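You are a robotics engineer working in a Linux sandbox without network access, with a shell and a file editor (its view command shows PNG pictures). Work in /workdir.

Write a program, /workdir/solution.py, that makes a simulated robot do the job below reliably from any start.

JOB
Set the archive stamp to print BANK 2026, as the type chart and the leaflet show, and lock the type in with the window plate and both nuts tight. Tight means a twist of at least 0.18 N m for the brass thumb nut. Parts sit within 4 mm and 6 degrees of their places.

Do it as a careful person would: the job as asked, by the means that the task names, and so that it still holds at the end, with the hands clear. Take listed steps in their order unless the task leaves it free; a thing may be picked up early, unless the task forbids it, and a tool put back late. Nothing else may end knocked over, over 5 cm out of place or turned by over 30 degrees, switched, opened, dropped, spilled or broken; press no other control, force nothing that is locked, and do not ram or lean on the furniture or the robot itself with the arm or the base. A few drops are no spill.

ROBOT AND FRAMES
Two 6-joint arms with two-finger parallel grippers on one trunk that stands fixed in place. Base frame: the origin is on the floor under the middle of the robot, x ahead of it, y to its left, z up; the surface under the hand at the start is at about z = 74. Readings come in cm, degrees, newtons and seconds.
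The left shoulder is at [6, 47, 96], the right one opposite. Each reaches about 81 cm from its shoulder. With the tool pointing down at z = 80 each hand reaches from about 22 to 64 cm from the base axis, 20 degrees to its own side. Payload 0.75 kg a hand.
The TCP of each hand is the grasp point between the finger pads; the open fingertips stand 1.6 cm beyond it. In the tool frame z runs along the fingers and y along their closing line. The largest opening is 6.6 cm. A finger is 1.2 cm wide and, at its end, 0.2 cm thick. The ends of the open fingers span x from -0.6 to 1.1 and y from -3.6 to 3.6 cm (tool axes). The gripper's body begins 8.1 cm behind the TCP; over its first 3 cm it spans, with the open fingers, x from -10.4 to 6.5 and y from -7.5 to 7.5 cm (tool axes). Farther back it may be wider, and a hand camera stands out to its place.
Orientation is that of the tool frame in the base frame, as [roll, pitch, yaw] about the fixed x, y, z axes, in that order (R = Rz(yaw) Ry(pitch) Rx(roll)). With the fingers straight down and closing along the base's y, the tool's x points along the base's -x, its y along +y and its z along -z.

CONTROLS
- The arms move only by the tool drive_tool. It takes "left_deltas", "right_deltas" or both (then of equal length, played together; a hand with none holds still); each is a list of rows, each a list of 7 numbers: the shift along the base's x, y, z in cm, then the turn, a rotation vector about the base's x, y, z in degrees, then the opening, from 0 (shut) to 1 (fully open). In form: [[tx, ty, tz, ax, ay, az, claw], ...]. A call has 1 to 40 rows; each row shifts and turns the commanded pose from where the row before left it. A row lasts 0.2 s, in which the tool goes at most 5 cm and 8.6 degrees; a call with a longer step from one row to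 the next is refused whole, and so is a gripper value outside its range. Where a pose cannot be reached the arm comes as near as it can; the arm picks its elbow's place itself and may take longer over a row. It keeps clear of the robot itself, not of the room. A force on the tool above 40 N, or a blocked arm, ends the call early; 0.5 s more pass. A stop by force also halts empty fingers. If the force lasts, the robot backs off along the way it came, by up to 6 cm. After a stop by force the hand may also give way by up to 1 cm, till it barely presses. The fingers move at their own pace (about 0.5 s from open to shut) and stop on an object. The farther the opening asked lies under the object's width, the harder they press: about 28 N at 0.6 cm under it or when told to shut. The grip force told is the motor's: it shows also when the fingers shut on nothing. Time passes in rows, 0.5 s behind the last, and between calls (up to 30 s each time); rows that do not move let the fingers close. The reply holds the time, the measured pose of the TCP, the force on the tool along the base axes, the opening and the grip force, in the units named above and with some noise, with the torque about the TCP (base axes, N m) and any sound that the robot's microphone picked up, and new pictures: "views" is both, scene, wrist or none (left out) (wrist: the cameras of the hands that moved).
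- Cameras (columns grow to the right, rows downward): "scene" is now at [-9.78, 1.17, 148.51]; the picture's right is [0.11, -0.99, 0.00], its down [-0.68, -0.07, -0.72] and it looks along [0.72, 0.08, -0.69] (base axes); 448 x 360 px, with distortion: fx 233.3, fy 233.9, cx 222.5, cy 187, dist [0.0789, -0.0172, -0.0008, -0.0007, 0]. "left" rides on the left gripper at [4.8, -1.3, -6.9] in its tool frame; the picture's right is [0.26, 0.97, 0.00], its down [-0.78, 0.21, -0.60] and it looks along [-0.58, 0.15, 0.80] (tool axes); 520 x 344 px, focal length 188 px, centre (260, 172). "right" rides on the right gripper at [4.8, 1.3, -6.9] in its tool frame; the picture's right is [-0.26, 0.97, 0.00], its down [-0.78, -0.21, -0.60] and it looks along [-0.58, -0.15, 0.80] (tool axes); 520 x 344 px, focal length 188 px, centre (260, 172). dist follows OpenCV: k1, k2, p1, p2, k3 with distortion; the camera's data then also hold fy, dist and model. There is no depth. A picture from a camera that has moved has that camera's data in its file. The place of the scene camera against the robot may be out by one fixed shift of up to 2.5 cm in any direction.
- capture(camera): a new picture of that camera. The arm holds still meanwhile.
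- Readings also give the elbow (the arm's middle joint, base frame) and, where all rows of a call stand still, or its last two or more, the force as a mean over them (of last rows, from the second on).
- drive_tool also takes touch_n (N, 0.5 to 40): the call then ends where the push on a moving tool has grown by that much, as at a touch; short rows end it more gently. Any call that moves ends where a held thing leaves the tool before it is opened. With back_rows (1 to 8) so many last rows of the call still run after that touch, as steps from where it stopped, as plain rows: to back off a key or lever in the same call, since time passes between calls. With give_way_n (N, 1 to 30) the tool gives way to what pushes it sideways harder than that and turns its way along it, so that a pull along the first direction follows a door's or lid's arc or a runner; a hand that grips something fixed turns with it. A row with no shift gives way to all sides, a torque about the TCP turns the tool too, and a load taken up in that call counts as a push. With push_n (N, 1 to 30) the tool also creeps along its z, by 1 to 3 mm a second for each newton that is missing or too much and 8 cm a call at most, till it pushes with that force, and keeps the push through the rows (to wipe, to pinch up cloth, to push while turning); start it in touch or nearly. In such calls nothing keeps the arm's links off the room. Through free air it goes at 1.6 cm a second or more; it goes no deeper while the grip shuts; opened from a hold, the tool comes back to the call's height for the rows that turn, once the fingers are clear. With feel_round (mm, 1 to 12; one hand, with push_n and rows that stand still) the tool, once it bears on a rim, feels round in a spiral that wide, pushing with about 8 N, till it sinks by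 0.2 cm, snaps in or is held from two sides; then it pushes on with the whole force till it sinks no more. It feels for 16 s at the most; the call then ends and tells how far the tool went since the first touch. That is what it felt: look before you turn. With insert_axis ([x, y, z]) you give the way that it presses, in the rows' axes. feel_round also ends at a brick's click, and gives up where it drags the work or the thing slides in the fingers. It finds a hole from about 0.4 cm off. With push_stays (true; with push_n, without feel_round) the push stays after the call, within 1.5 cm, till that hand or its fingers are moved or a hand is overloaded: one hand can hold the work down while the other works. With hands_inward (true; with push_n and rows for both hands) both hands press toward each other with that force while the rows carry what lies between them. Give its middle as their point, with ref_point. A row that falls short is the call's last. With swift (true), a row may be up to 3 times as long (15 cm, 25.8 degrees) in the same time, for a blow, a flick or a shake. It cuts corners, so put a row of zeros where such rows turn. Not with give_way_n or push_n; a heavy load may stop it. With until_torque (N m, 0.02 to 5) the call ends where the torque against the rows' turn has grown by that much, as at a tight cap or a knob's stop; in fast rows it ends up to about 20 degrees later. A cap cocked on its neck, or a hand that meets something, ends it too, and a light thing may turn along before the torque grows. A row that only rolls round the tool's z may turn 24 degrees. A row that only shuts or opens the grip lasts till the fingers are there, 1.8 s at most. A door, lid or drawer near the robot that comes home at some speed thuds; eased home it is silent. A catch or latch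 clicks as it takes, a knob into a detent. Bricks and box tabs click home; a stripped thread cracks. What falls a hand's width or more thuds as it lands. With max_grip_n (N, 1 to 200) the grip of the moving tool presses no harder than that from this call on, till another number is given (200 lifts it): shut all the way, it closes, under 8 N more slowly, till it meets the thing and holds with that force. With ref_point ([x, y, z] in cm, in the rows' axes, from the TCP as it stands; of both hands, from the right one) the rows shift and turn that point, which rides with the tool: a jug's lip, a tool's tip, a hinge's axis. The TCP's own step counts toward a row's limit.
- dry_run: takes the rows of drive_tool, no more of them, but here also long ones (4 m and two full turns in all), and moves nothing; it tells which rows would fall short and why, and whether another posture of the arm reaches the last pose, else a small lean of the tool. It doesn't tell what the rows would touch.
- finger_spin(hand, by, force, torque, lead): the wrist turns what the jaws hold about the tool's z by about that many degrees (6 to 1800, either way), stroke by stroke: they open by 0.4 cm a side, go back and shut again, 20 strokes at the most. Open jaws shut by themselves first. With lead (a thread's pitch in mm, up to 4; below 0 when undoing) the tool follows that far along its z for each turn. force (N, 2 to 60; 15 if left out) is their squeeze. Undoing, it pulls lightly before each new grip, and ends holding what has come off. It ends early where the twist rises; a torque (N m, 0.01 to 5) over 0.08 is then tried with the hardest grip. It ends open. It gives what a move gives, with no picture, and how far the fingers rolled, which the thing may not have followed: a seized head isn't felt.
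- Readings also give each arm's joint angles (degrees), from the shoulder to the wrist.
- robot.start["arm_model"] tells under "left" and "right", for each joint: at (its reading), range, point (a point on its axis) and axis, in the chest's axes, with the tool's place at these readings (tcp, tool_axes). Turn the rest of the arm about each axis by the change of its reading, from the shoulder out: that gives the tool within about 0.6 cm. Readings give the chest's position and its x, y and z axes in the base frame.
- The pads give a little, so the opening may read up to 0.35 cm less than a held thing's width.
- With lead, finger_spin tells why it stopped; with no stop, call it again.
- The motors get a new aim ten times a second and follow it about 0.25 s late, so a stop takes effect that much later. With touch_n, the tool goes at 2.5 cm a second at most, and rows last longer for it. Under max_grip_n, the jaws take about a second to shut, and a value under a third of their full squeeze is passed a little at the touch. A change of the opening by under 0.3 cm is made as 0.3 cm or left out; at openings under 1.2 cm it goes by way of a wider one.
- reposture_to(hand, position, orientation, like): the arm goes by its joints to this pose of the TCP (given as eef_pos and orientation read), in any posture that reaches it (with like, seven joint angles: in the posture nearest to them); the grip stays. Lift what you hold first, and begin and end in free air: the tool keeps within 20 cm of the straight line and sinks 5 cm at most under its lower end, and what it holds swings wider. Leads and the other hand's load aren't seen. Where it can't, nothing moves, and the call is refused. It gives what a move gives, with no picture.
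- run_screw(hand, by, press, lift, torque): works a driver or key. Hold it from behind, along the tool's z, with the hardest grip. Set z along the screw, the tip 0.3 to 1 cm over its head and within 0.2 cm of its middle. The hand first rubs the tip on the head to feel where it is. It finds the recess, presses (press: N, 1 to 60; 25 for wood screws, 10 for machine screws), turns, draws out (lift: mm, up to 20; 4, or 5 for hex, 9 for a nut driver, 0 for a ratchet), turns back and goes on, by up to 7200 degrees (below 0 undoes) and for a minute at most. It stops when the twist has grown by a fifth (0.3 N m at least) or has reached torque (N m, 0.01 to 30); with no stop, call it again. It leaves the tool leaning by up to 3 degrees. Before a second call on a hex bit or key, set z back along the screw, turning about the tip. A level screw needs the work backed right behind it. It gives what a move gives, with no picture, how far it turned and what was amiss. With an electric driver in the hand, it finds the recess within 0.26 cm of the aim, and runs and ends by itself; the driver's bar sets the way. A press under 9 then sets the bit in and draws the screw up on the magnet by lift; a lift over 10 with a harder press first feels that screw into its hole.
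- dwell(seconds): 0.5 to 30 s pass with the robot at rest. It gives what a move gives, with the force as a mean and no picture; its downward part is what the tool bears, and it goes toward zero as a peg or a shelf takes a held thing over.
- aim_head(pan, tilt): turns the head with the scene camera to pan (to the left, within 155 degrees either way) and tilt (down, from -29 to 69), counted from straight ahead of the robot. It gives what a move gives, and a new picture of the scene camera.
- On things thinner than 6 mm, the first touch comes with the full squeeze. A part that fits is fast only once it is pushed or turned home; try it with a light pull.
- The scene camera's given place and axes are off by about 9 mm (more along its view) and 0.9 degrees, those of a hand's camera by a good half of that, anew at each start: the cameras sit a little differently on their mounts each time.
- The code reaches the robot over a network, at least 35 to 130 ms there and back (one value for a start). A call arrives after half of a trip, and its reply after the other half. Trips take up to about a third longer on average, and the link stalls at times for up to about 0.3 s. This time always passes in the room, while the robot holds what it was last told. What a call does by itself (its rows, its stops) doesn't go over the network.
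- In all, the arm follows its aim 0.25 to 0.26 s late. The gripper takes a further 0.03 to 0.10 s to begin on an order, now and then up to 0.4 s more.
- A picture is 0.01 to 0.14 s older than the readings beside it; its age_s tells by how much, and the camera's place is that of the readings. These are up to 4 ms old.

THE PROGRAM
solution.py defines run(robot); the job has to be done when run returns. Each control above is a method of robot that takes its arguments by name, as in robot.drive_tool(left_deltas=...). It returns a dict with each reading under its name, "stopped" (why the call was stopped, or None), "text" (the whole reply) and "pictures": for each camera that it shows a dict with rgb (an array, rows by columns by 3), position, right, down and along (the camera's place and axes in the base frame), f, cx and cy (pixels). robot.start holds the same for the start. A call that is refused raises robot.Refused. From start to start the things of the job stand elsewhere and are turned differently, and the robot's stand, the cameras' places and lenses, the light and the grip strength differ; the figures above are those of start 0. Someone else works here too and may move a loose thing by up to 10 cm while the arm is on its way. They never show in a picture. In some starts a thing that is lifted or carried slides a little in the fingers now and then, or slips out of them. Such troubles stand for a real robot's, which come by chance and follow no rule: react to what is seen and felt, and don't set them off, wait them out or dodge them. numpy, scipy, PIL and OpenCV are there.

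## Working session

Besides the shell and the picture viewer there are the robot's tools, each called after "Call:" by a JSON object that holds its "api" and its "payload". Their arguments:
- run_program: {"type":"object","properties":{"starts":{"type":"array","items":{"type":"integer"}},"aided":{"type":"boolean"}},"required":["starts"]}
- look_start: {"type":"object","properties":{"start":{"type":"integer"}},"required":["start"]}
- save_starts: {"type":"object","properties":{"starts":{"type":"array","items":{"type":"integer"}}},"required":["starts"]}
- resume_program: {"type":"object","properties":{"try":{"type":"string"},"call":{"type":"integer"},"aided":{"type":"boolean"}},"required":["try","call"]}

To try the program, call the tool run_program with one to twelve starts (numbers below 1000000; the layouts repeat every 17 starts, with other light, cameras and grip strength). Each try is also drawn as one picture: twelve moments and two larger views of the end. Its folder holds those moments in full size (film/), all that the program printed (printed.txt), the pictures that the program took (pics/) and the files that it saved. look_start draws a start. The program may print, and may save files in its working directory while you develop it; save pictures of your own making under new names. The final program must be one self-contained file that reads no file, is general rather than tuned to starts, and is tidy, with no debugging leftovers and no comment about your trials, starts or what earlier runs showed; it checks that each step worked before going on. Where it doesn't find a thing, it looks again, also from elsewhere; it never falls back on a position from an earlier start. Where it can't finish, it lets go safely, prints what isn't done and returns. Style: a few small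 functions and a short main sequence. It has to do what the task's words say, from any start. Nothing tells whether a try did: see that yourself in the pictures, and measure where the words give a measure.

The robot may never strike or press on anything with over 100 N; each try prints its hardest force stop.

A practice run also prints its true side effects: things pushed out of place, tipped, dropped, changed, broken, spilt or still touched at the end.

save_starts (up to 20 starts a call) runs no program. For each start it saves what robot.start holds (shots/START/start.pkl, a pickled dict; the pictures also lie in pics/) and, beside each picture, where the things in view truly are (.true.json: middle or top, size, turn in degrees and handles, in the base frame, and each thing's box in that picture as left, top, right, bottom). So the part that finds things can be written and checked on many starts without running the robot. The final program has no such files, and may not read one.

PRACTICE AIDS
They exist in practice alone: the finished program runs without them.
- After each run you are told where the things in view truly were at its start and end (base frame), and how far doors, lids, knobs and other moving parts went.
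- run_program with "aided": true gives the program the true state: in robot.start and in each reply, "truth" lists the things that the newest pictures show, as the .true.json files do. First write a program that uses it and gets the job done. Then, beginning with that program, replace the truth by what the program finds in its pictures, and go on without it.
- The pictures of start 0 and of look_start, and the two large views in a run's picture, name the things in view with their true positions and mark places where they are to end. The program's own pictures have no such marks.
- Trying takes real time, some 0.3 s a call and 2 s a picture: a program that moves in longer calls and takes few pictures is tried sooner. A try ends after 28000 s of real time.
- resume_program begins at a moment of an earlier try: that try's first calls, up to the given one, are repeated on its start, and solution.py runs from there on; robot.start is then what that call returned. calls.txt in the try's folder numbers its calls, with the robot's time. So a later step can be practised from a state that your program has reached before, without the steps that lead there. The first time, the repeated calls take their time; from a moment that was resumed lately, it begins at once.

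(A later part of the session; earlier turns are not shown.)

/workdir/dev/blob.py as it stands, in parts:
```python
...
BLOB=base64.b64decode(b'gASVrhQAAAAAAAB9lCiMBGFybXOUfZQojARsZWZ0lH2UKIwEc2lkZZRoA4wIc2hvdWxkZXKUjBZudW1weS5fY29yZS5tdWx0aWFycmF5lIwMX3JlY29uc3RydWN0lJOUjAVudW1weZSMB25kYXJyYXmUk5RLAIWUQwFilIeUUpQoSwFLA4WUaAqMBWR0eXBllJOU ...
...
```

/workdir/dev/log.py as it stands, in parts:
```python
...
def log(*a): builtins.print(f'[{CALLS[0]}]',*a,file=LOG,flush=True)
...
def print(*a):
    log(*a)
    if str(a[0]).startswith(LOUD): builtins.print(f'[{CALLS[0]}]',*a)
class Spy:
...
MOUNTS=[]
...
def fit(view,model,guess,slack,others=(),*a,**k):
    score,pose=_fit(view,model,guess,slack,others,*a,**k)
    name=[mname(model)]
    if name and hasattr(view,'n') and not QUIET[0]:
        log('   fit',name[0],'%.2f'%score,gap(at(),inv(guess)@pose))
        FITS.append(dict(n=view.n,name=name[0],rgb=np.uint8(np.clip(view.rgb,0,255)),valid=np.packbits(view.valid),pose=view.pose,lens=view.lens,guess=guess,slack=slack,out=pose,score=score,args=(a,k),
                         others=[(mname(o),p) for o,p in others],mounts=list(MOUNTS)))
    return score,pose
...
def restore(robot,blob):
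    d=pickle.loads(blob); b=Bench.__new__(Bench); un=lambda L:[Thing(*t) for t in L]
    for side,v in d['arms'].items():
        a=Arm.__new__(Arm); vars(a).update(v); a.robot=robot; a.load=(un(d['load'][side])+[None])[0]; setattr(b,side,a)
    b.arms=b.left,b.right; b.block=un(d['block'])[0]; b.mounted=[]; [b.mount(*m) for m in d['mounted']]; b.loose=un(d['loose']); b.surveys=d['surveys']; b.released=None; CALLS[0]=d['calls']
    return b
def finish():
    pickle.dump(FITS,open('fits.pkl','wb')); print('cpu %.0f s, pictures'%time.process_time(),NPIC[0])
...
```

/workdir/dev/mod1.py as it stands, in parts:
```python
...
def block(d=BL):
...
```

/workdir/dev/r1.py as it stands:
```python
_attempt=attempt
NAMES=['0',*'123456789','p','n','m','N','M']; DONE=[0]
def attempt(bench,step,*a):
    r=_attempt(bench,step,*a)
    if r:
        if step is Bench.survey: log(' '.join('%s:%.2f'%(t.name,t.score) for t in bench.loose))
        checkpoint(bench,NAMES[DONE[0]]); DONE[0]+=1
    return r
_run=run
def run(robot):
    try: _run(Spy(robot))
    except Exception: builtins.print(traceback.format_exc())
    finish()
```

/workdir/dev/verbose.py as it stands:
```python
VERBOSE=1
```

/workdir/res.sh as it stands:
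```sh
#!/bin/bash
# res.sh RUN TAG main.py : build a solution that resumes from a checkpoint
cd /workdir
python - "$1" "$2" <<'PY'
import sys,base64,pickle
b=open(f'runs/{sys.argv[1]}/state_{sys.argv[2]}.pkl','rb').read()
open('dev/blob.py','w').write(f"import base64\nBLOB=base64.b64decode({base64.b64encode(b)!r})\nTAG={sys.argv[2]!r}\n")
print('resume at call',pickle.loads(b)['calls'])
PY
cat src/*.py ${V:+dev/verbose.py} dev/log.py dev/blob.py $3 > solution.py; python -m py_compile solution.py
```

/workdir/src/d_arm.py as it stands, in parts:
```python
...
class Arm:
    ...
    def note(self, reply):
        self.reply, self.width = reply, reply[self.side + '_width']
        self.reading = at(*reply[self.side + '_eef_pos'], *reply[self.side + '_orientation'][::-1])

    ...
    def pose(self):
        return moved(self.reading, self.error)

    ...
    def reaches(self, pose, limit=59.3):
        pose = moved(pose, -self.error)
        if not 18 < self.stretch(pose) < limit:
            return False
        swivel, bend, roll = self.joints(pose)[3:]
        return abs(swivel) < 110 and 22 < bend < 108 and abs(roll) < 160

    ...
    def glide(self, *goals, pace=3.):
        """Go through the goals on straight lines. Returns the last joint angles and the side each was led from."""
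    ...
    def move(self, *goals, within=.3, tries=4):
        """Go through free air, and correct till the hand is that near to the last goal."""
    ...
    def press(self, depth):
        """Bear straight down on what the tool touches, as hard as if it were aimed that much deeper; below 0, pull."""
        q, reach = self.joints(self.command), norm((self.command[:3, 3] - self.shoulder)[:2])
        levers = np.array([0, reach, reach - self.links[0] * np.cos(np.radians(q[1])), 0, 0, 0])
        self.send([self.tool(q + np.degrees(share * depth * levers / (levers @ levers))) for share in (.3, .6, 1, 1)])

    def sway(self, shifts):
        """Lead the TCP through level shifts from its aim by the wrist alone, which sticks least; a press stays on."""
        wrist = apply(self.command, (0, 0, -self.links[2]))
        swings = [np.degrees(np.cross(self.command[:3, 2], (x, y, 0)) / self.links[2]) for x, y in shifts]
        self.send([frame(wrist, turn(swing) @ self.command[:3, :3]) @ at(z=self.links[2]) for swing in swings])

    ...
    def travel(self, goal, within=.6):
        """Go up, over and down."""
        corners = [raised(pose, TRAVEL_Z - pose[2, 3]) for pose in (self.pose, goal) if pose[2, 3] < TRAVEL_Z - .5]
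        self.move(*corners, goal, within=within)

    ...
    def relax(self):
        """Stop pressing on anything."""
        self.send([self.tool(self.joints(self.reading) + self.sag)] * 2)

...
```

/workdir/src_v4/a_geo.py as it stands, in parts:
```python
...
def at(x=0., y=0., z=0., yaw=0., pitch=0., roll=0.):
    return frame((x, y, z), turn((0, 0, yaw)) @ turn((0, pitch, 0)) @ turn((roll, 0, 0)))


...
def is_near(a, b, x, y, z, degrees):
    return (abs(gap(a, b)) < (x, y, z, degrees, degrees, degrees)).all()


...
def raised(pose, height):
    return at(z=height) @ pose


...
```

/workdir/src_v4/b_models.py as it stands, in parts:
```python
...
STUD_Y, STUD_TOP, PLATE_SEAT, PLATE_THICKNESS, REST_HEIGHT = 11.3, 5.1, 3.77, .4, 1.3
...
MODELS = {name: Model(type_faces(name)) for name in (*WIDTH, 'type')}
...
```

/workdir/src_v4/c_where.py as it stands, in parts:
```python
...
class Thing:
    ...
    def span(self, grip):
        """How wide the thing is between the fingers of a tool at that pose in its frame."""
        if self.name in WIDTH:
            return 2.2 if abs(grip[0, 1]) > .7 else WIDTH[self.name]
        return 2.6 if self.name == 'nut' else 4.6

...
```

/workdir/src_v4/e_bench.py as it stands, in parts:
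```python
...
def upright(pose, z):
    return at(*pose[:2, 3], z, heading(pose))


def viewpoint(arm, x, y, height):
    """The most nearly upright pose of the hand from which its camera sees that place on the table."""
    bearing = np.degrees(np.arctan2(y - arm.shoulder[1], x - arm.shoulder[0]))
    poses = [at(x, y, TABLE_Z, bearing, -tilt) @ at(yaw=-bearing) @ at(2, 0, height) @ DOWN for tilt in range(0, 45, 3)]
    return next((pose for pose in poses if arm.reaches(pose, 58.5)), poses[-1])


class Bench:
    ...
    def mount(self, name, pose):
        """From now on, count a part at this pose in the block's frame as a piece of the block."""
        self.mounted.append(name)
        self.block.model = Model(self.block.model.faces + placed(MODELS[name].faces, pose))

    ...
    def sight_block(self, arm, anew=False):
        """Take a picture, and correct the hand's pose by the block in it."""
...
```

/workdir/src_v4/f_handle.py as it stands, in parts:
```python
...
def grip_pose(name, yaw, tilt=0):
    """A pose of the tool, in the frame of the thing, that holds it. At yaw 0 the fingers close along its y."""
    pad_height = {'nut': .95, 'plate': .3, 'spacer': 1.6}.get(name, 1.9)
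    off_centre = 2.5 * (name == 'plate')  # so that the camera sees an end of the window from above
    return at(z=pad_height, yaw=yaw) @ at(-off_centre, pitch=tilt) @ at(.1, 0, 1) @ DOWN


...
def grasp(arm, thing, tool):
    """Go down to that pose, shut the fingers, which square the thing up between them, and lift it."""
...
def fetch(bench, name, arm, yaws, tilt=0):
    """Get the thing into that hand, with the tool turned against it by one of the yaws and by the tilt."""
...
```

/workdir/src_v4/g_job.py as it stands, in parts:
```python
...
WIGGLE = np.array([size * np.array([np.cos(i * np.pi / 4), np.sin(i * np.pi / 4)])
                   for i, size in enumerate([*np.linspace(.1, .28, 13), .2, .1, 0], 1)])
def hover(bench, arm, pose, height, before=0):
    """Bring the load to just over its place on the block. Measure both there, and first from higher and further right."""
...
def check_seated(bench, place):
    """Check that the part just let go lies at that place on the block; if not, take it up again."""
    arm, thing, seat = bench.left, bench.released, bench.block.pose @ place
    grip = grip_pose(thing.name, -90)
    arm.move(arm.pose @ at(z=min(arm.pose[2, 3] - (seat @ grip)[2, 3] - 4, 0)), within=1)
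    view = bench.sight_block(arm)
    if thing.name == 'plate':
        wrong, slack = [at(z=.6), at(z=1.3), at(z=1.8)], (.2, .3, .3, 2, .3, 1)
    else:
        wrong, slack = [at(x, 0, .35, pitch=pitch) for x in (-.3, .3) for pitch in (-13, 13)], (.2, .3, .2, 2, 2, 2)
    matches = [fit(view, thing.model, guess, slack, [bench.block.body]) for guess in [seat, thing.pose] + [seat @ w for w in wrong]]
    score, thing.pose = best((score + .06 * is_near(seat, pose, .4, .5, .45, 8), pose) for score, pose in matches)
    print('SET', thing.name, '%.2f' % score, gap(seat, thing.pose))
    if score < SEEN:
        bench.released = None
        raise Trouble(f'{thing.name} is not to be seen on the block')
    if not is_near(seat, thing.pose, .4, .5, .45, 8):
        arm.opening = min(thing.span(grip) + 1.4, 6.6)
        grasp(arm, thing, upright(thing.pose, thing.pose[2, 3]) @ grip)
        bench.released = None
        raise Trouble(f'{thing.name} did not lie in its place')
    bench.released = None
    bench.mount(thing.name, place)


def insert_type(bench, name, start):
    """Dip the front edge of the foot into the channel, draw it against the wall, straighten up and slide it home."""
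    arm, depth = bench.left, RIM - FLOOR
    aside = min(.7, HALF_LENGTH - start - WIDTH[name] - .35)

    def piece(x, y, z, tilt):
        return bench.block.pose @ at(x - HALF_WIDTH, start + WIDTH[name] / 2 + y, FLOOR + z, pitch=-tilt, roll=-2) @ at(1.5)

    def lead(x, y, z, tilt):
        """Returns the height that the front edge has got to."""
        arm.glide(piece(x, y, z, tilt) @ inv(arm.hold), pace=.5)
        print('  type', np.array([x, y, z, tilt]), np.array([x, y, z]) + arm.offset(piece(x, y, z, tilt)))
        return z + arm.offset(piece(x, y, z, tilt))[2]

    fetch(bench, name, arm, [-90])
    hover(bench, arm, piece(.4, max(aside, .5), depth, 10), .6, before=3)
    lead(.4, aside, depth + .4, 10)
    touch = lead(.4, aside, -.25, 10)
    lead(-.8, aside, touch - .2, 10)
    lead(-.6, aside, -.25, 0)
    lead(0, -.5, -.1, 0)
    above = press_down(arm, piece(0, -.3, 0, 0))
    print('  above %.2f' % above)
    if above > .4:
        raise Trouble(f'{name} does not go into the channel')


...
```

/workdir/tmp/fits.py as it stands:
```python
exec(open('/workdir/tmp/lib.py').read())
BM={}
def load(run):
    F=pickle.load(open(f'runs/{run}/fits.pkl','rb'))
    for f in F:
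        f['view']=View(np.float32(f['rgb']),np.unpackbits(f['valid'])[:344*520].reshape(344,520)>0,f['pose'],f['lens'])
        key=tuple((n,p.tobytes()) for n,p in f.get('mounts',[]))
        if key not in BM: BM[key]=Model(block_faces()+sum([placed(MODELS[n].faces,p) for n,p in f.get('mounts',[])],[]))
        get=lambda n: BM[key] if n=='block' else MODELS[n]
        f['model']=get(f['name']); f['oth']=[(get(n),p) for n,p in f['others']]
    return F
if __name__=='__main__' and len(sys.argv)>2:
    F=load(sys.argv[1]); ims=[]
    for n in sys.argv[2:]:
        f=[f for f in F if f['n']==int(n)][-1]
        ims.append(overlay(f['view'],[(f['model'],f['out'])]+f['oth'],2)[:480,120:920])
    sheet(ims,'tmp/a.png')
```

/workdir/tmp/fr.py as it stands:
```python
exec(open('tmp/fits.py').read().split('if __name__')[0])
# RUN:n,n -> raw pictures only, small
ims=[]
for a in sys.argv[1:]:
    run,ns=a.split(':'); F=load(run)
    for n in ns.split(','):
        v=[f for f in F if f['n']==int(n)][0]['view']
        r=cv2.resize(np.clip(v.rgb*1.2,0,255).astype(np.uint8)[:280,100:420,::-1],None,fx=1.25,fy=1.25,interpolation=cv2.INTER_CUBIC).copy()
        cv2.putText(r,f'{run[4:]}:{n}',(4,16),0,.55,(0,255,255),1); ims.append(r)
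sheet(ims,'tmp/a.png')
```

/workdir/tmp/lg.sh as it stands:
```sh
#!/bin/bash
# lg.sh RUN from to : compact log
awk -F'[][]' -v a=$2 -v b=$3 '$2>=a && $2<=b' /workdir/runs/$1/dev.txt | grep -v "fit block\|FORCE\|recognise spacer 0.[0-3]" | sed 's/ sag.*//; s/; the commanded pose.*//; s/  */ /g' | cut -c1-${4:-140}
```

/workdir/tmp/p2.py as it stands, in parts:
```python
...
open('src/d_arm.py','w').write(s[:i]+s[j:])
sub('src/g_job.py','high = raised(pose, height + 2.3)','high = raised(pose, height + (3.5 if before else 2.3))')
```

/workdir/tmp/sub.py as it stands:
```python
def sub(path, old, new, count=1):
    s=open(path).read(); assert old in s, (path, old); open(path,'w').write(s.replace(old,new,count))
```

```bash
cd /workdir && python - <<'E'
import sys; sys.path.insert(0,'tmp')
from sub import sub
sub('src/g_job.py','''    fetch(bench, name, arm, [-90])
    hover(bench, arm, piece(''','''    tilts = [tilt for tilt in range(0, -12, -2) if arm.reaches(piece(0, 0, 0, 0) @ grip_pose(name, -90, tilt), 56.5)]
    fetch(bench, name, arm, [-90], max(tilts, default=-12))
    hover(bench, arm, piece(''')
E
tmp/lg.sh 057_start103 295 340 150 | grep -v "recognise\|error" | cut -c1-130; tmp/lg.sh 057_start105 40 46 250
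```

```text
[295] find_plate [0.14 0.06 -0.05 -0.16 0.42 -0.10]
[295] fit plate 0.84 [0.04 -0.01 -0.13 -0.32 0.21 0.10]
[296] l to [55.85 38.12 80.10] off [0.33 0.05 0.22 -0.28 -0.56 0.05] w 6.19
[297] l to [55.85 38.12 80.10] off [-0.16 0.02 -0.18 0.12 0.54 0.05] w 6.19
[298] find_plate [0.03 0.06 0.01 -0.23 0.35 -0.05]
[298] fit plate 0.84 [0.01 -0.02 -0.03 -0.26 -0.07 0.03]
[299] l to [55.89 38.16 76.60] off [-0.06 -0.05 0.01 -0.02 -0.09 0.07] w 6.19
[300] grip 0 4.52
[301] l to [55.78 38.12 80.04] off [-0.18 -0.00 -0.29 -0.00 0.50 0.10] w 4.52
[302] l to [45.38 12.70 83.74] off [0.07 -0.05 -0.03 0.18 0.20 -0.05] w 4.52
[303] fit plate 0.82 [0.02 -0.02 -0.02 -0.15 -0.12 0.46]
[304] l to [45.39 12.73 81.46] off [0.19 -0.21 0.19 -0.44 -0.54 0.11] w 4.52
[305] l to [45.39 12.73 81.46] off [-0.18 0.09 -0.23 0.28 0.35 -0.11] w 4.52
[306] l to [45.39 12.73 81.46] off [-0.12 0.12 -0.14 0.28 0.45 0.09] w 4.52
[307] l to [45.39 12.73 81.46] off [0.08 0.04 -0.04 0.06 -0.15 0.10] w 4.52
[308] fit plate 0.83 [-0.00 -0.00 0.00 0.03 -0.10 -0.03]
[309] l to [45.40 12.73 80.35] off [0.13 -0.12 0.41 -0.29 -0.66 0.16] w 4.52
[309] plate [0.35 0.30 1.38 9.00 -1.50] [0.52 0.17 1.82 -1.65 8.37 0.25]
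[310] l to [45.33 11.88 80.57] off [0.07 0.22 0.14 0.02 -0.16 0.15] w 4.52
[310] plate [0.30 -0.55 1.60 9.00 -1.50] [0.39 -0.33 1.76 -1.34 8.86 0.27]
[311] l to [45.32 12.17 80.44] off [0.08 -0.06 0.24 -0.47 -0.46 0.09] w 4.52
[311] plate [0.30 -0.23 1.60 9.00] [0.38 -0.30 1.68 -0.33 8.54 0.05]
[312] l to [44.52 12.18 80.44] off [0.40 0.14 0.23 -0.37 -0.76 0.29] w 4.52
[312] plate [-0.50 -0.23 1.60 9.00] [-0.09 -0.09 1.67 -0.25 8.24 0.26]
[313] l to [44.48 12.28 80.38] off [0.25 0.07 0.09 -0.23 -0.26 0.18] w 4.52
[313] plate [-0.35 -0.13 1.35] [-0.09 -0.06 1.45 -0.23 -0.26 0.18]
[314] l to [44.74 12.38 80.08] off [0.10 -0.11 0.25 -0.13 -0.37 0.08] w 4.52
[314] plate [-0.10 -0.03 1.05] [0.01 -0.14 1.30 -0.13 -0.37 0.08]
[315] l to [44.74 12.63 80.43] off [0.08 -0.02 0.04 -0.03 -0.17 0.28] w 4.52
[315] plate [-0.10 0.22 1.40] [-0.00 0.20 1.44 -0.03 -0.17 0.28]
[316] l to [44.79 12.63 80.08] off [0.06 0.01 0.20 -0.33 -0.36 0.18] w 4.52
[316] plate [-0.05 0.22 1.05] [0.03 0.22 1.26 -0.33 -0.36 0.18]
[318] wiggled [0.00 0.26 0.48]
[319] l to [44.84 12.66 79.21] off [0.01 -0.09 0.22 -0.23 -0.26 0.08] w 4.52
[319] plate [0.00 0.26 0.18] [0.03 0.16 0.41 -0.23 -0.26 0.08]
[321] wiggled [0.05 0.25 -0.04]
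[322] l to [44.89 12.65 79.03] off [0.01 -0.04 -0.03 -0.03 -0.07 -0.02] w 4.52
[322] plate [0.05 0.25 0.00] [0.07 0.21 -0.03 -0.03 -0.07 -0.02]
[324] wiggled [0.12 0.22 -0.05]
[326] grip 5.92 5.92
[327] l to [45.01 12.63 83.07] off [-0.02 -0.01 -0.01 -0.10 0.00 -0.10] w 5.92
[328] fit plate 0.65 [0.10 0.15 0.04 0.02 -0.08 0.36]
[328] fit plate 0.64 [-0.01 -0.06 0.09 0.46 -0.08 0.36]
[328] fit plate 0.63 [0.13 0.15 -0.35 1.03 -0.07 0.16]
[328] fit plate 0.65 [0.15 0.11 -0.31 -1.55 -0.15 0.41]
[328] fit plate 0.71 [0.06 0.09 -0.36 -0.22 -0.20 0.04]
[328] SET plate 0.71 [0.06 0.09 1.44 -0.22 -0.19 0.04]
[329] l to [44.89 12.51 80.51] off [0.06 -0.08 0.19 -0.40 -0.07 0.11] w 5.92
[330] grip 0 2.11
[330] Trouble: the fingers missed plate.
[331] grip 3.51 3.5
[332] l to [44.96 12.47 84.62] off [-0.10 -0.06 -0.14 -0.00 -0.10 -0.10] w 3.5
[333] grip 4.66 4.66
[334] l to [44.86 12.41 84.48] off [0.05 -0.05 0.16 -0.10 -0.10 0.00] w 3.5
[335] fit plate 0.69 [0.03 0.12 0.12 0.51 -0.03 -0.01]
[335] fit plate 0.60 [0.04 -0.03 -0.36 -0.69 -0.05 -0.10]
[335] fit plate 0.68 [0.05 0.12 -0.22 1.78 -0.01 -0.16]
[335] fit plate 0.51 [0.06 -0.02 -0.24 -0.31 -0.09 -0.13]
[335] fit plate 0.70 [0.03 0.01 -0.26 1.00 -0.02 0.01]
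[335] SET plate 0.75 [0.03 0.12 0.12 0.51 -0.04 -0.01]
[335] CHECKPOINT p
[336] l to [31.99 47.01 91.00] off [-0.05 -0.10 0.56 0.07 -1.18 -0.02] w 3.5
[337] r to [44.60 -1.28 84.10] off [-0.25 -0.23 -1.03 -0.90 0.85 -0.35] w 4.66
[338] r to [44.60 -1.28 84.10] off [-0.16 -0.09 -0.56 -0.40 0.42 0.21] w 4.66
[339] brass 1.1673862
[340] r to [56.43 -12.87 83.38] off [-0.05 -0.08 -0.02 -0.03 0.11 -0.04] w 4.18
[41] l to [36.00 18.00 88.00] off [0.08 -0.06 0.34 -0.30 -0.40 0.20] w 6.6
[43] l to [27.00 18.00 88.00] off [0.06 -0.06 0.22 -0.40 -0.20 -0.00] w 6.6
[44] recognise N 0.79 [39.73 46.26 74.38] -22
[44] recognise N 0.82 [39.65 45.39 74.60] -22
[44] recognise 2 0.83 [46.00 41.44 74.30] -23
[44] recognise 2 0.82 [46.05 40.52 74.49] -23
[44] recognise 5 0.81 [42.87 37.24 73.88] -2
[44] recognise 5 0.79 [42.82 36.37 74.37] -1
[44] recognise N 0.08 [48.30 36.13 73.63] 180
[44] recognise B 0.11 [49.10 35.33 73.85] 172
[44] recognise nut 0.17 [56.52 34.90 74.40] 3
[44] recognise nut 0.25 [57.29 35.18 74.15] -5
[44] recognise 0 0.82 [37.89 27.26 74.03] -23
[44] recognise 0 0.81 [37.93 26.40 74.37] -21
[44] recognise spacer 0.72 [53.47 25.53 74.38] -28
[44] recognise spacer 0.41 [68.64 12.88 74.00] -95
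[44] recognise 6 0.82 [37.32 -1.02 73.97] -9
[44] recognise 6 0.83 [37.39 -0.78 74.94] -9
[44] recognise nut 0.92 [56.53 -4.98 73.86] 3
[44] recognise nut 0.89 [57.19 -5.59 74.59] -0
[44] recognise K 0.88 [60.95 -9.56 74.37] -40
[44] recognise K 0.81 [62.01 -10.69 72.95] -40
[44] recognise A 0.81 [32.80 -10.52 74.31] -42
[44] recognise A 0.71 [32.66 -11.49 73.14] -41
[44] recognise X 0.76 [49.98 -17.55 73.26] -8
[44] recognise X 0.82 [49.28 -16.54 74.74] -9
[44] recognise 2 0.82 [43.20 -20.33 73.63] -3
[44] recognise 2 0.83 [43.15 -20.03 74.64] -0
[44] recognise nut 0.93 [63.11 -23.28 73.77] 5
[44] recognise nut 0.91 [63.54 -23.75 74.11] -3
[45] l to [48.00 10.00 88.00] off [-0.21 -0.07 -0.45 0.30 0.30 -0.90] w 6.6
[46] error l [0.61 0.31 -0.26 -1.33 2.61 -0.03]
[46] plate:0.46 N:0.82 2:0.83 5:0.81 0:0.82 spacer:0.72 6:0.83 nut:0.92 K:0.88 A:0.81 X:0.82 2:0.83 nut:0.93
[46] CHECKPOINT 0
[46] Trouble: B was not found.
```

```bash
cd /workdir && for f in runs/0[45]*/dev.txt; do grep -B6 "SET plate" $f | grep "fit plate\|SET plate" | awk -v r=$(basename $(dirname $f)) '/fit plate/{s=s" "$4"("$7")"} /SET/{print r, s, "=>", $4,$5,$6,$7,$8,$9; s=""}'; done | cut -c1-200
```

```text
040_start10  0.67(-0.11) 0.67(-0.07) 0.66(-0.32) 0.62(-0.35) 0.63(-0.19) => 0.67 [0.05 0.14 -0.11 0.08 -0.06
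041_start5  0.70(0.08) 0.68(0.23) 0.69(-0.36) 0.64(-0.14) 0.68(-0.43) => 0.70 [0.05 0.20 0.08 0.13 -0.06
043_start11  0.74(0.06) 0.74(0.13) 0.73(-0.53) 0.67(-0.20) 0.56(-0.28) => 0.80 [0.01 0.08 0.06 -0.24 0.04
043_start4  0.70(-0.01) 0.74(0.16) 0.62(-0.21) 0.54(0.14) 0.52(0.11) => 0.80 [-0.07 0.50 0.00 -0.49 -0.07
043_start8  0.69(0.03) 0.67(0.09) 0.66(-0.43) 0.55(-0.05) 0.59(-0.16) => 0.75 [-0.00 0.16 0.03 -0.03 -0.06
057_start100  0.64(-0.00) 0.64(0.12) 0.61(-0.41) 0.59(-0.28) 0.67(-0.25) => 0.70 [0.08 0.16 -0.00 0.02 -0.08
057_start101  0.59(-0.02) 0.58(-0.03) 0.56(-0.32) 0.60(-0.15) 0.64(-0.48) => 0.65 [0.09 0.17 -0.02 -0.29 -0.10
057_start102  0.67(0.18) 0.67(0.10) 0.69(-0.24) 0.65(-0.27) 0.65(-0.64) => 0.75 [0.15 -0.00 0.36 1.61 -0.11
057_start103  0.65(0.04) 0.64(0.09) 0.63(-0.35) 0.65(-0.31) 0.71(-0.36) => 0.71 [0.06 0.09 1.44 -0.22 -0.19
057_start103  0.69(0.12) 0.60(-0.36) 0.68(-0.22) 0.51(-0.24) 0.70(-0.26) => 0.75 [0.03 0.12 0.12 0.51 -0.04
057_start104  0.68(-0.14) 0.68(-0.39) 0.61(-0.41) 0.63(0.02) 0.62(-0.21) => 0.74 [0.09 0.05 -0.14 -0.56 -0.03
057_start105  0.66(0.44) 0.68(0.23) 0.65(-0.12) 0.59(-0.36) 0.59(-0.35) => 0.74 [0.05 -0.02 0.41 -0.29 -0.18
```

```bash
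cd /workdir && cat tmp/fz.py; python tmp/fr.py 057_start103:328,335 057_start105:538 057_start102:398
```

```text
exec(open('tmp/fits.py').read().split('if __name__')[0])
# RUN:n,n -> zoom on the last fitted thing: raw and overlay
ims=[]
for a in sys.argv[1:]:
    run,ns=a.split(':'); F=load(run)
    for n in ns.split(','):
        fs=[f for f in F if f['n']==int(n) and f['name']!='block']; b=max(fs,key=lambda f:f['score']); v=b['view']
        c=v.pixel(apply(b['out'],(0,0,1))); u0,v0=np.clip(c-50,0,(420,244)).astype(int)
        raw=cv2.resize(np.clip(v.rgb*1.4,0,255).astype(np.uint8)[...,::-1],None,fx=4,fy=4,interpolation=cv2.INTER_CUBIC)
        s=np.s_[v0*4:v0*4+400,u0*4:u0*4+400]
        r=raw[s].copy(); cv2.putText(r,f'{run[4:]}:{n} {b["name"]} {b["score"]:.2f}',(4,16),0,.55,(0,255,255),1)
        ims+= [r,overlay(v,[(b['model'],b['out'])],4)[s]]
sheet(ims,'tmp/a.png')
```

View /workdir/tmp/a.png

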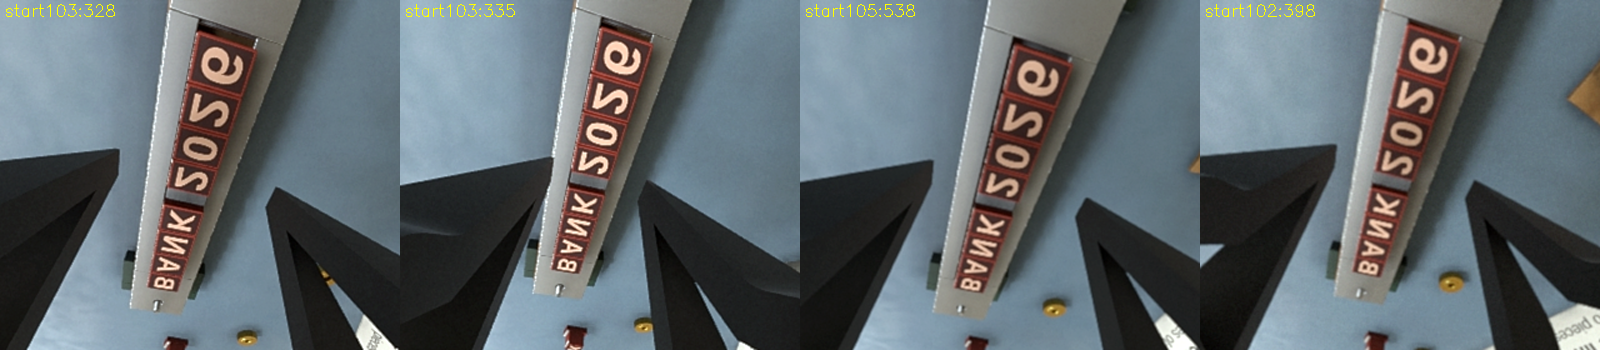

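```bash
cd /workdir && cat > dev/r4.py <<'E'
def run(robot):
    robot=Spy(robot)
    try:
        bench=restore(robot,BLOB)
        for a in bench.arms: a.note(robot.start)
        MOUNTS.pop(); names=list(MOUNTS); MOUNTS.clear()
        bench.block.model=MODELS['block']; bench.mounted=[]
        for m in names: bench.mount(*m)
        arm=bench.left; seat=bench.block.pose@at(z=PLATE_SEAT)
        def views():
            for dx,h in ((8,11),(11,9),(5,11)):
                arm.travel(viewpoint(arm,seat[0,3]-dx,seat[1,3],h))
                view=bench.sight_block(arm,anew=True)
                log('VIEW',dx,h,[(x['centre'],x['tilt']) for x in TRUTH['cap'] if x['name'].startswith('window')])
                for z in (0,.6,1.3,1.8): fit(view,MODELS['plate'],raised(seat,z),(.1,.3,.4,2,.3,1),[bench.block.body])
        views()
        arm.opening=3.2
        tool=seat@grip_pose('plate',-90)@at(-2.5)
        arm.travel(raised(tool,3)); bench.sight_block(arm,anew=True)
        arm.move(raised(tool,1.5)); arm.glide(raised(tool,-.2),pace=.5); arm.press(1); arm.sway(WIGGLE*1.5); arm.relax(); arm.move(raised(arm.pose,4),within=1)
        arm.opening=6
        views()
    except Exception: builtins.print(traceback.format_exc())
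    finish()
E
./res.sh 057_start105 p dev/r4.py
```

```text
resume at call 538
```

Call:
{"api": "resume_program", "payload": {"try": "057_start105", "call": 538, "aided": true}}

```text
start 105: the program ran to its end; ended at 949 s after 21 calls; force stops 0; side effects: none; picture: runs/061_start105/film.png
truly, at the start (base frame, cm): letter b type middle [48.1, 34.7, 75.3], turned -90.0 degrees; letter a type middle [31.5, -10.4, 75.3], turned -131.0 degrees; letter n type middle [38.9, 45.2, 75.3], turned -106.0 degrees; letter k type middle [61.0, -9.7, 75.3], turned -129.0 degrees; type spacer middle [52.4, 25.4, 75.0], turned -114.0 degrees; figure two type middle [42.2, -19.3, 75.3], turned -93.0 degrees; figure nought type middle [36.5, 26.4, 75.3], turned -108.0 degrees; figure two type middle [45.7, 41.0, 75.3], turned -108.0 degrees; figure six type middle [35.9, -0.7, 75.3], turned -98.0 degrees; window plate middle [60.0, 25.0, 75.5], turned -84.0 degrees; brass thumb nut middle [55.6, -4.7, 74.5], turned 80.0 degrees; brass thumb nut middle [62.4, -22.4, 74.5], turned 55.0 degrees; stamp block middle [45.0, 10.0, 76.6], turned -90.0 degrees; figure five type middle [43.0, 36.5, 75.3], turned -86.0 degrees; letter x type middle [49.0, -16.5, 75.3], turned -97.0 degrees; plate rest middle [60.0, 25.0, 74.6], turned -84.0 degrees
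truly, at the end (base frame, cm): letter b type middle [44.9, 3.7, 78.3], turned -90.0 degrees; letter a type middle [44.9, 5.5, 78.3], turned -90.0 degrees; letter n type middle [44.9, 7.4, 78.3], turned -90.0 degrees; letter k type middle [44.9, 9.3, 78.3], turned -90.0 degrees; type spacer middle [44.9, 10.7, 78.0], turned -90.0 degrees; figure two type middle [44.9, 15.1, 78.3], turned -90.0 degrees; figure nought type middle [44.9, 13.6, 78.3], turned -90.0 degrees; figure two type middle [44.9, 12.0, 78.3], turned -90.0 degrees; figure six type middle [44.9, 16.7, 78.3], turned -90.0 degrees; window plate middle [44.9, 10.1, 78.0], turned -90.0 degrees; brass thumb nut middle [55.6, -4.7, 74.5], turned 80.0 degrees; brass thumb nut middle [62.4, -22.4, 74.5], turned 55.0 degrees; stamp block middle [44.9, 10.1, 76.6], turned -90.0 degrees; plate rest middle [60.0, 25.0, 74.6], turned -84.0 degrees; figure five type middle [43.0, 36.5, 75.3], turned -86.0 degrees; letter x type middle [49.0, -16.5, 75.3], turned -97.0 degrees
[559] cpu 13 s, pictures 7
```

```bash
cd /workdir && grep "VIEW\|fit \|error" runs/061_start105/dev.txt | cut -c1-120; N=$(grep VIEW runs/061_start105/dev.txt | awk -F'[][]' '{printf "%s,",$2}' | sed 's/,$//'); python tmp/fr.py 061_start105:$N
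```

```text
[540]    fit block 0.80 [0.22 -0.56 0.09 -1.24 -1.62 -0.46]
[540]    fit block 0.80 [0.22 -0.56 0.09 -1.24 -1.62 -0.46]
[540]    error l [0.89 0.54 -0.16 0.08 3.75 1.40]
[540] VIEW 8 11 [([44.8, 10.2, 78.4], 0)]
[540]    fit plate 0.65 [-0.02 -0.16 0.24 -0.10 0.04 -0.81]
[540]    fit plate 0.86 [-0.03 -0.03 -0.27 -0.30 0.11 -0.11]
[540]    fit plate 0.59 [0.02 -0.06 0.08 -0.18 0.02 -0.56]
[540]    fit plate 0.62 [-0.06 0.05 -0.26 -0.26 0.02 -0.32]
[542]    fit block 0.77 [0.11 -0.34 -0.15 0.30 -0.16 -0.08]
[542]    fit block 0.77 [0.11 -0.34 -0.15 0.30 -0.17 -0.08]
[542]    error l [0.83 0.92 0.02 -0.21 3.93 1.47]
[542] VIEW 11 9 [([44.8, 10.2, 78.4], 0)]
[542]    fit plate 0.93 [0.01 0.08 0.36 0.19 0.01 0.53]
[542]    fit plate 0.93 [-0.01 0.06 -0.22 0.10 0.04 0.42]
[542]    fit plate 0.58 [-0.07 0.09 -0.14 1.66 0.01 -0.04]
[542]    fit plate 0.52 [0.14 0.06 -0.18 1.04 0.78 0.36]
[544]    fit block 0.78 [-0.07 0.51 0.31 -0.26 -0.11 0.14]
[544]    fit block 0.78 [-0.07 0.51 0.31 -0.26 -0.11 0.14]
[544]    error l [0.88 0.35 -0.29 0.07 4.01 1.34]
[544] VIEW 5 11 [([44.8, 10.2, 78.4], 0)]
[544]    fit plate 0.84 [-0.05 -0.17 0.37 1.25 0.25 0.76]
[544]    fit plate 0.84 [-0.05 -0.13 -0.23 1.06 0.28 0.64]
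[544]    fit plate 0.54 [-0.06 0.15 0.29 -0.42 -0.17 -0.79]
[544]    fit plate 0.58 [-0.13 0.11 -0.08 -1.17 -0.24 -1.05]
[546]    fit block 0.79 [0.14 0.20 0.00 1.01 0.60 0.32]
[546]    fit block 0.79 [0.14 0.20 0.00 1.01 0.60 0.32]
[546]    error l [0.66 0.31 -0.29 -0.98 3.51 0.98]
[555]    fit block 0.84 [-0.12 -0.52 -0.06 -0.93 -0.10 -0.38]
[555]    fit block 0.84 [-0.12 -0.52 -0.06 -0.93 -0.10 -0.38]
[555]    error l [0.82 0.60 -0.22 -0.06 3.53 1.39]
[555] VIEW 8 11 [([44.9, 10.1, 78.0], 0)]
[555]    fit plate 0.92 [0.01 -0.06 -0.04 0.13 0.04 0.23]
[555]    fit plate 0.86 [0.04 0.16 -0.53 -0.49 0.00 1.34]
[555]    fit plate 0.53 [0.02 0.01 0.01 0.16 0.08 -0.14]
[555]    fit plate 0.53 [-0.05 0.08 -0.42 -0.20 0.20 -0.27]
[557]    fit block 0.82 [0.09 -0.30 -0.14 0.17 0.03 -0.04]
[557]    fit block 0.82 [0.09 -0.30 -0.14 0.17 0.04 -0.04]
[557]    error l [0.75 0.93 -0.09 -0.23 3.50 1.43]
[557] VIEW 11 9 [([44.9, 10.1, 78.0], 0)]
[557]    fit plate 0.89 [-0.00 0.01 -0.01 -0.24 -0.01 0.05]
[557]    fit plate 0.54 [0.08 -0.27 -0.15 -0.99 0.11 -0.24]
[557]    fit plate 0.43 [0.11 0.04 0.13 2.00 0.26 -0.96]
[557]    fit plate 0.43 [0.08 0.05 -0.26 1.56 0.38 -0.75]
[559]    fit block 0.85 [-0.10 0.52 0.20 -0.15 -0.03 0.28]
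[559]    fit block 0.85 [-0.10 0.52 0.20 -0.15 -0.03 0.28]
[559]    error l [0.81 0.39 -0.28 -0.07 3.52 1.15]
[559] VIEW 5 11 [([44.9, 10.1, 78.0], 0)]
[559]    fit plate 0.92 [0.02 -0.23 -0.09 1.30 0.23 0.73]
[559]    fit plate 0.92 [0.03 -0.20 -0.69 1.18 0.22 0.71]
[559]    fit plate 0.48 [0.12 0.10 0.03 -0.92 0.12 -1.32]
[559]    fit plate 0.35 [0.08 0.05 -0.08 -0.71 -0.03 -1.23]
```

View /workdir/tmp/a.png

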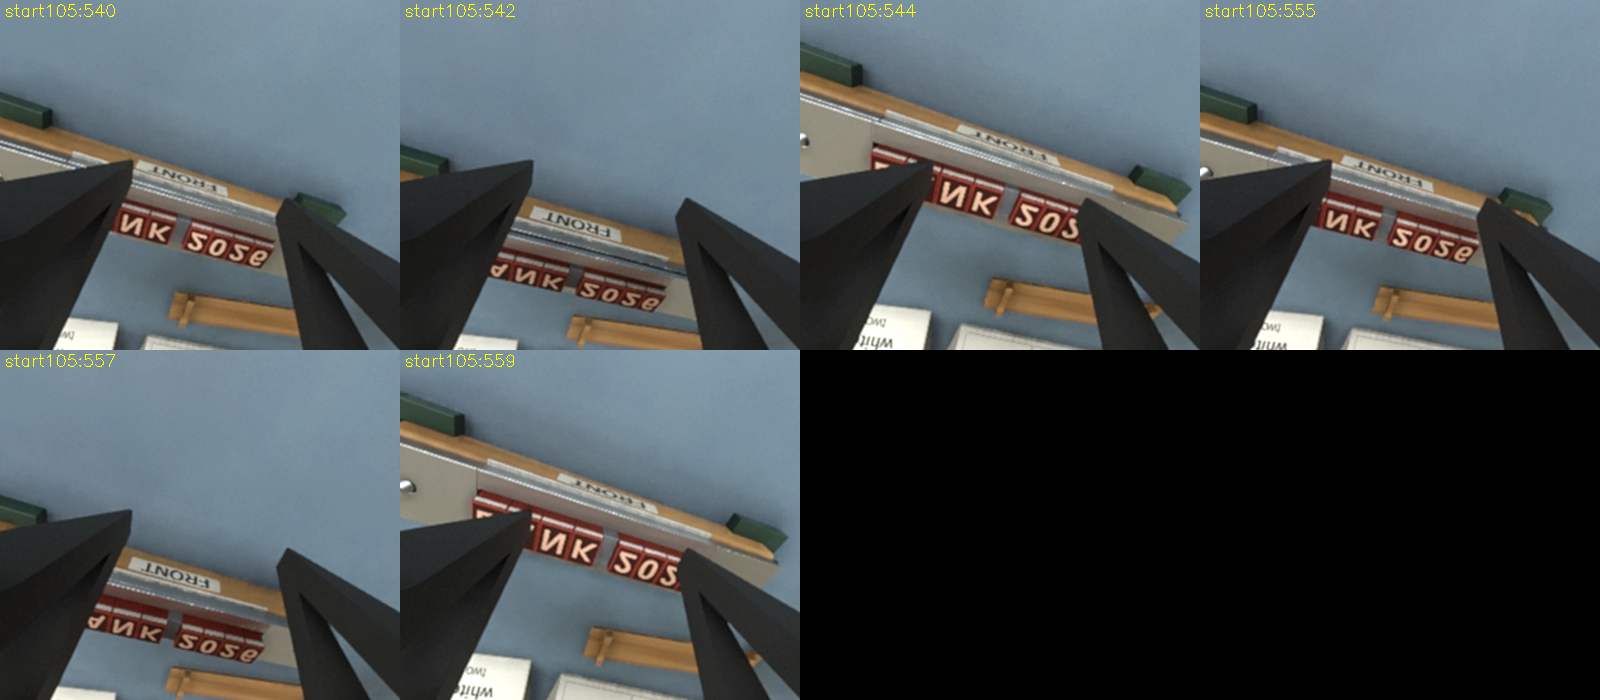

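```bash
cd /workdir && python - <<'E'
import sys; sys.path.insert(0,'tmp')
from sub import sub
sub('src/g_job.py','''    view = bench.sight_block(arm)
    if thing.name == 'plate':
        wrong, slack = [at(z=.6), at(z=1.3), at(z=1.8)], (.2, .3, .3, 2, .3, 1)
    else:
''','''    if thing.name == 'plate':
        arm.travel(viewpoint(arm, seat[0, 3] - 5, seat[1, 3], 11))  # its height shows best from the front
        wrong, slack = [at(z=height) for height in (.45, .9, 1.35, 1.8)], (.1, .3, .4, 2, .3, 1)
    else:
''')
sub('src/g_job.py','''    matches = [fit(view, thing.model''','''    view = bench.sight_block(arm, anew=thing.name == 'plate')
    matches = [fit(view, thing.model''')
sub('src/g_job.py','''    if not is_near(seat, thing.pose, .4, .5, .45, 8):
        arm.opening = min(thing.span(grip) + 1.4, 6.6)
        grasp(arm, thing, upright(thing.pose, thing.pose[2, 3]) @ grip)
''','''    if not is_near(seat, thing.pose, .4, .5, .45 + .1 * (thing.name == 'plate'), 8):
        tool, arm.opening = upright(thing.pose, thing.pose[2, 3]) @ grip, min(thing.span(grip) + 1.4, 6.6)
        arm.move(raised(tool, 4))
        bench.sight_block(arm, anew=True)
        grasp(arm, thing, tool)
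''')
sub('dev/r1.py',"'p','n','m','N','M'","'p','n','m','N'")
E
./mk.sh dev/r1.py
```

```text
(no output)
```

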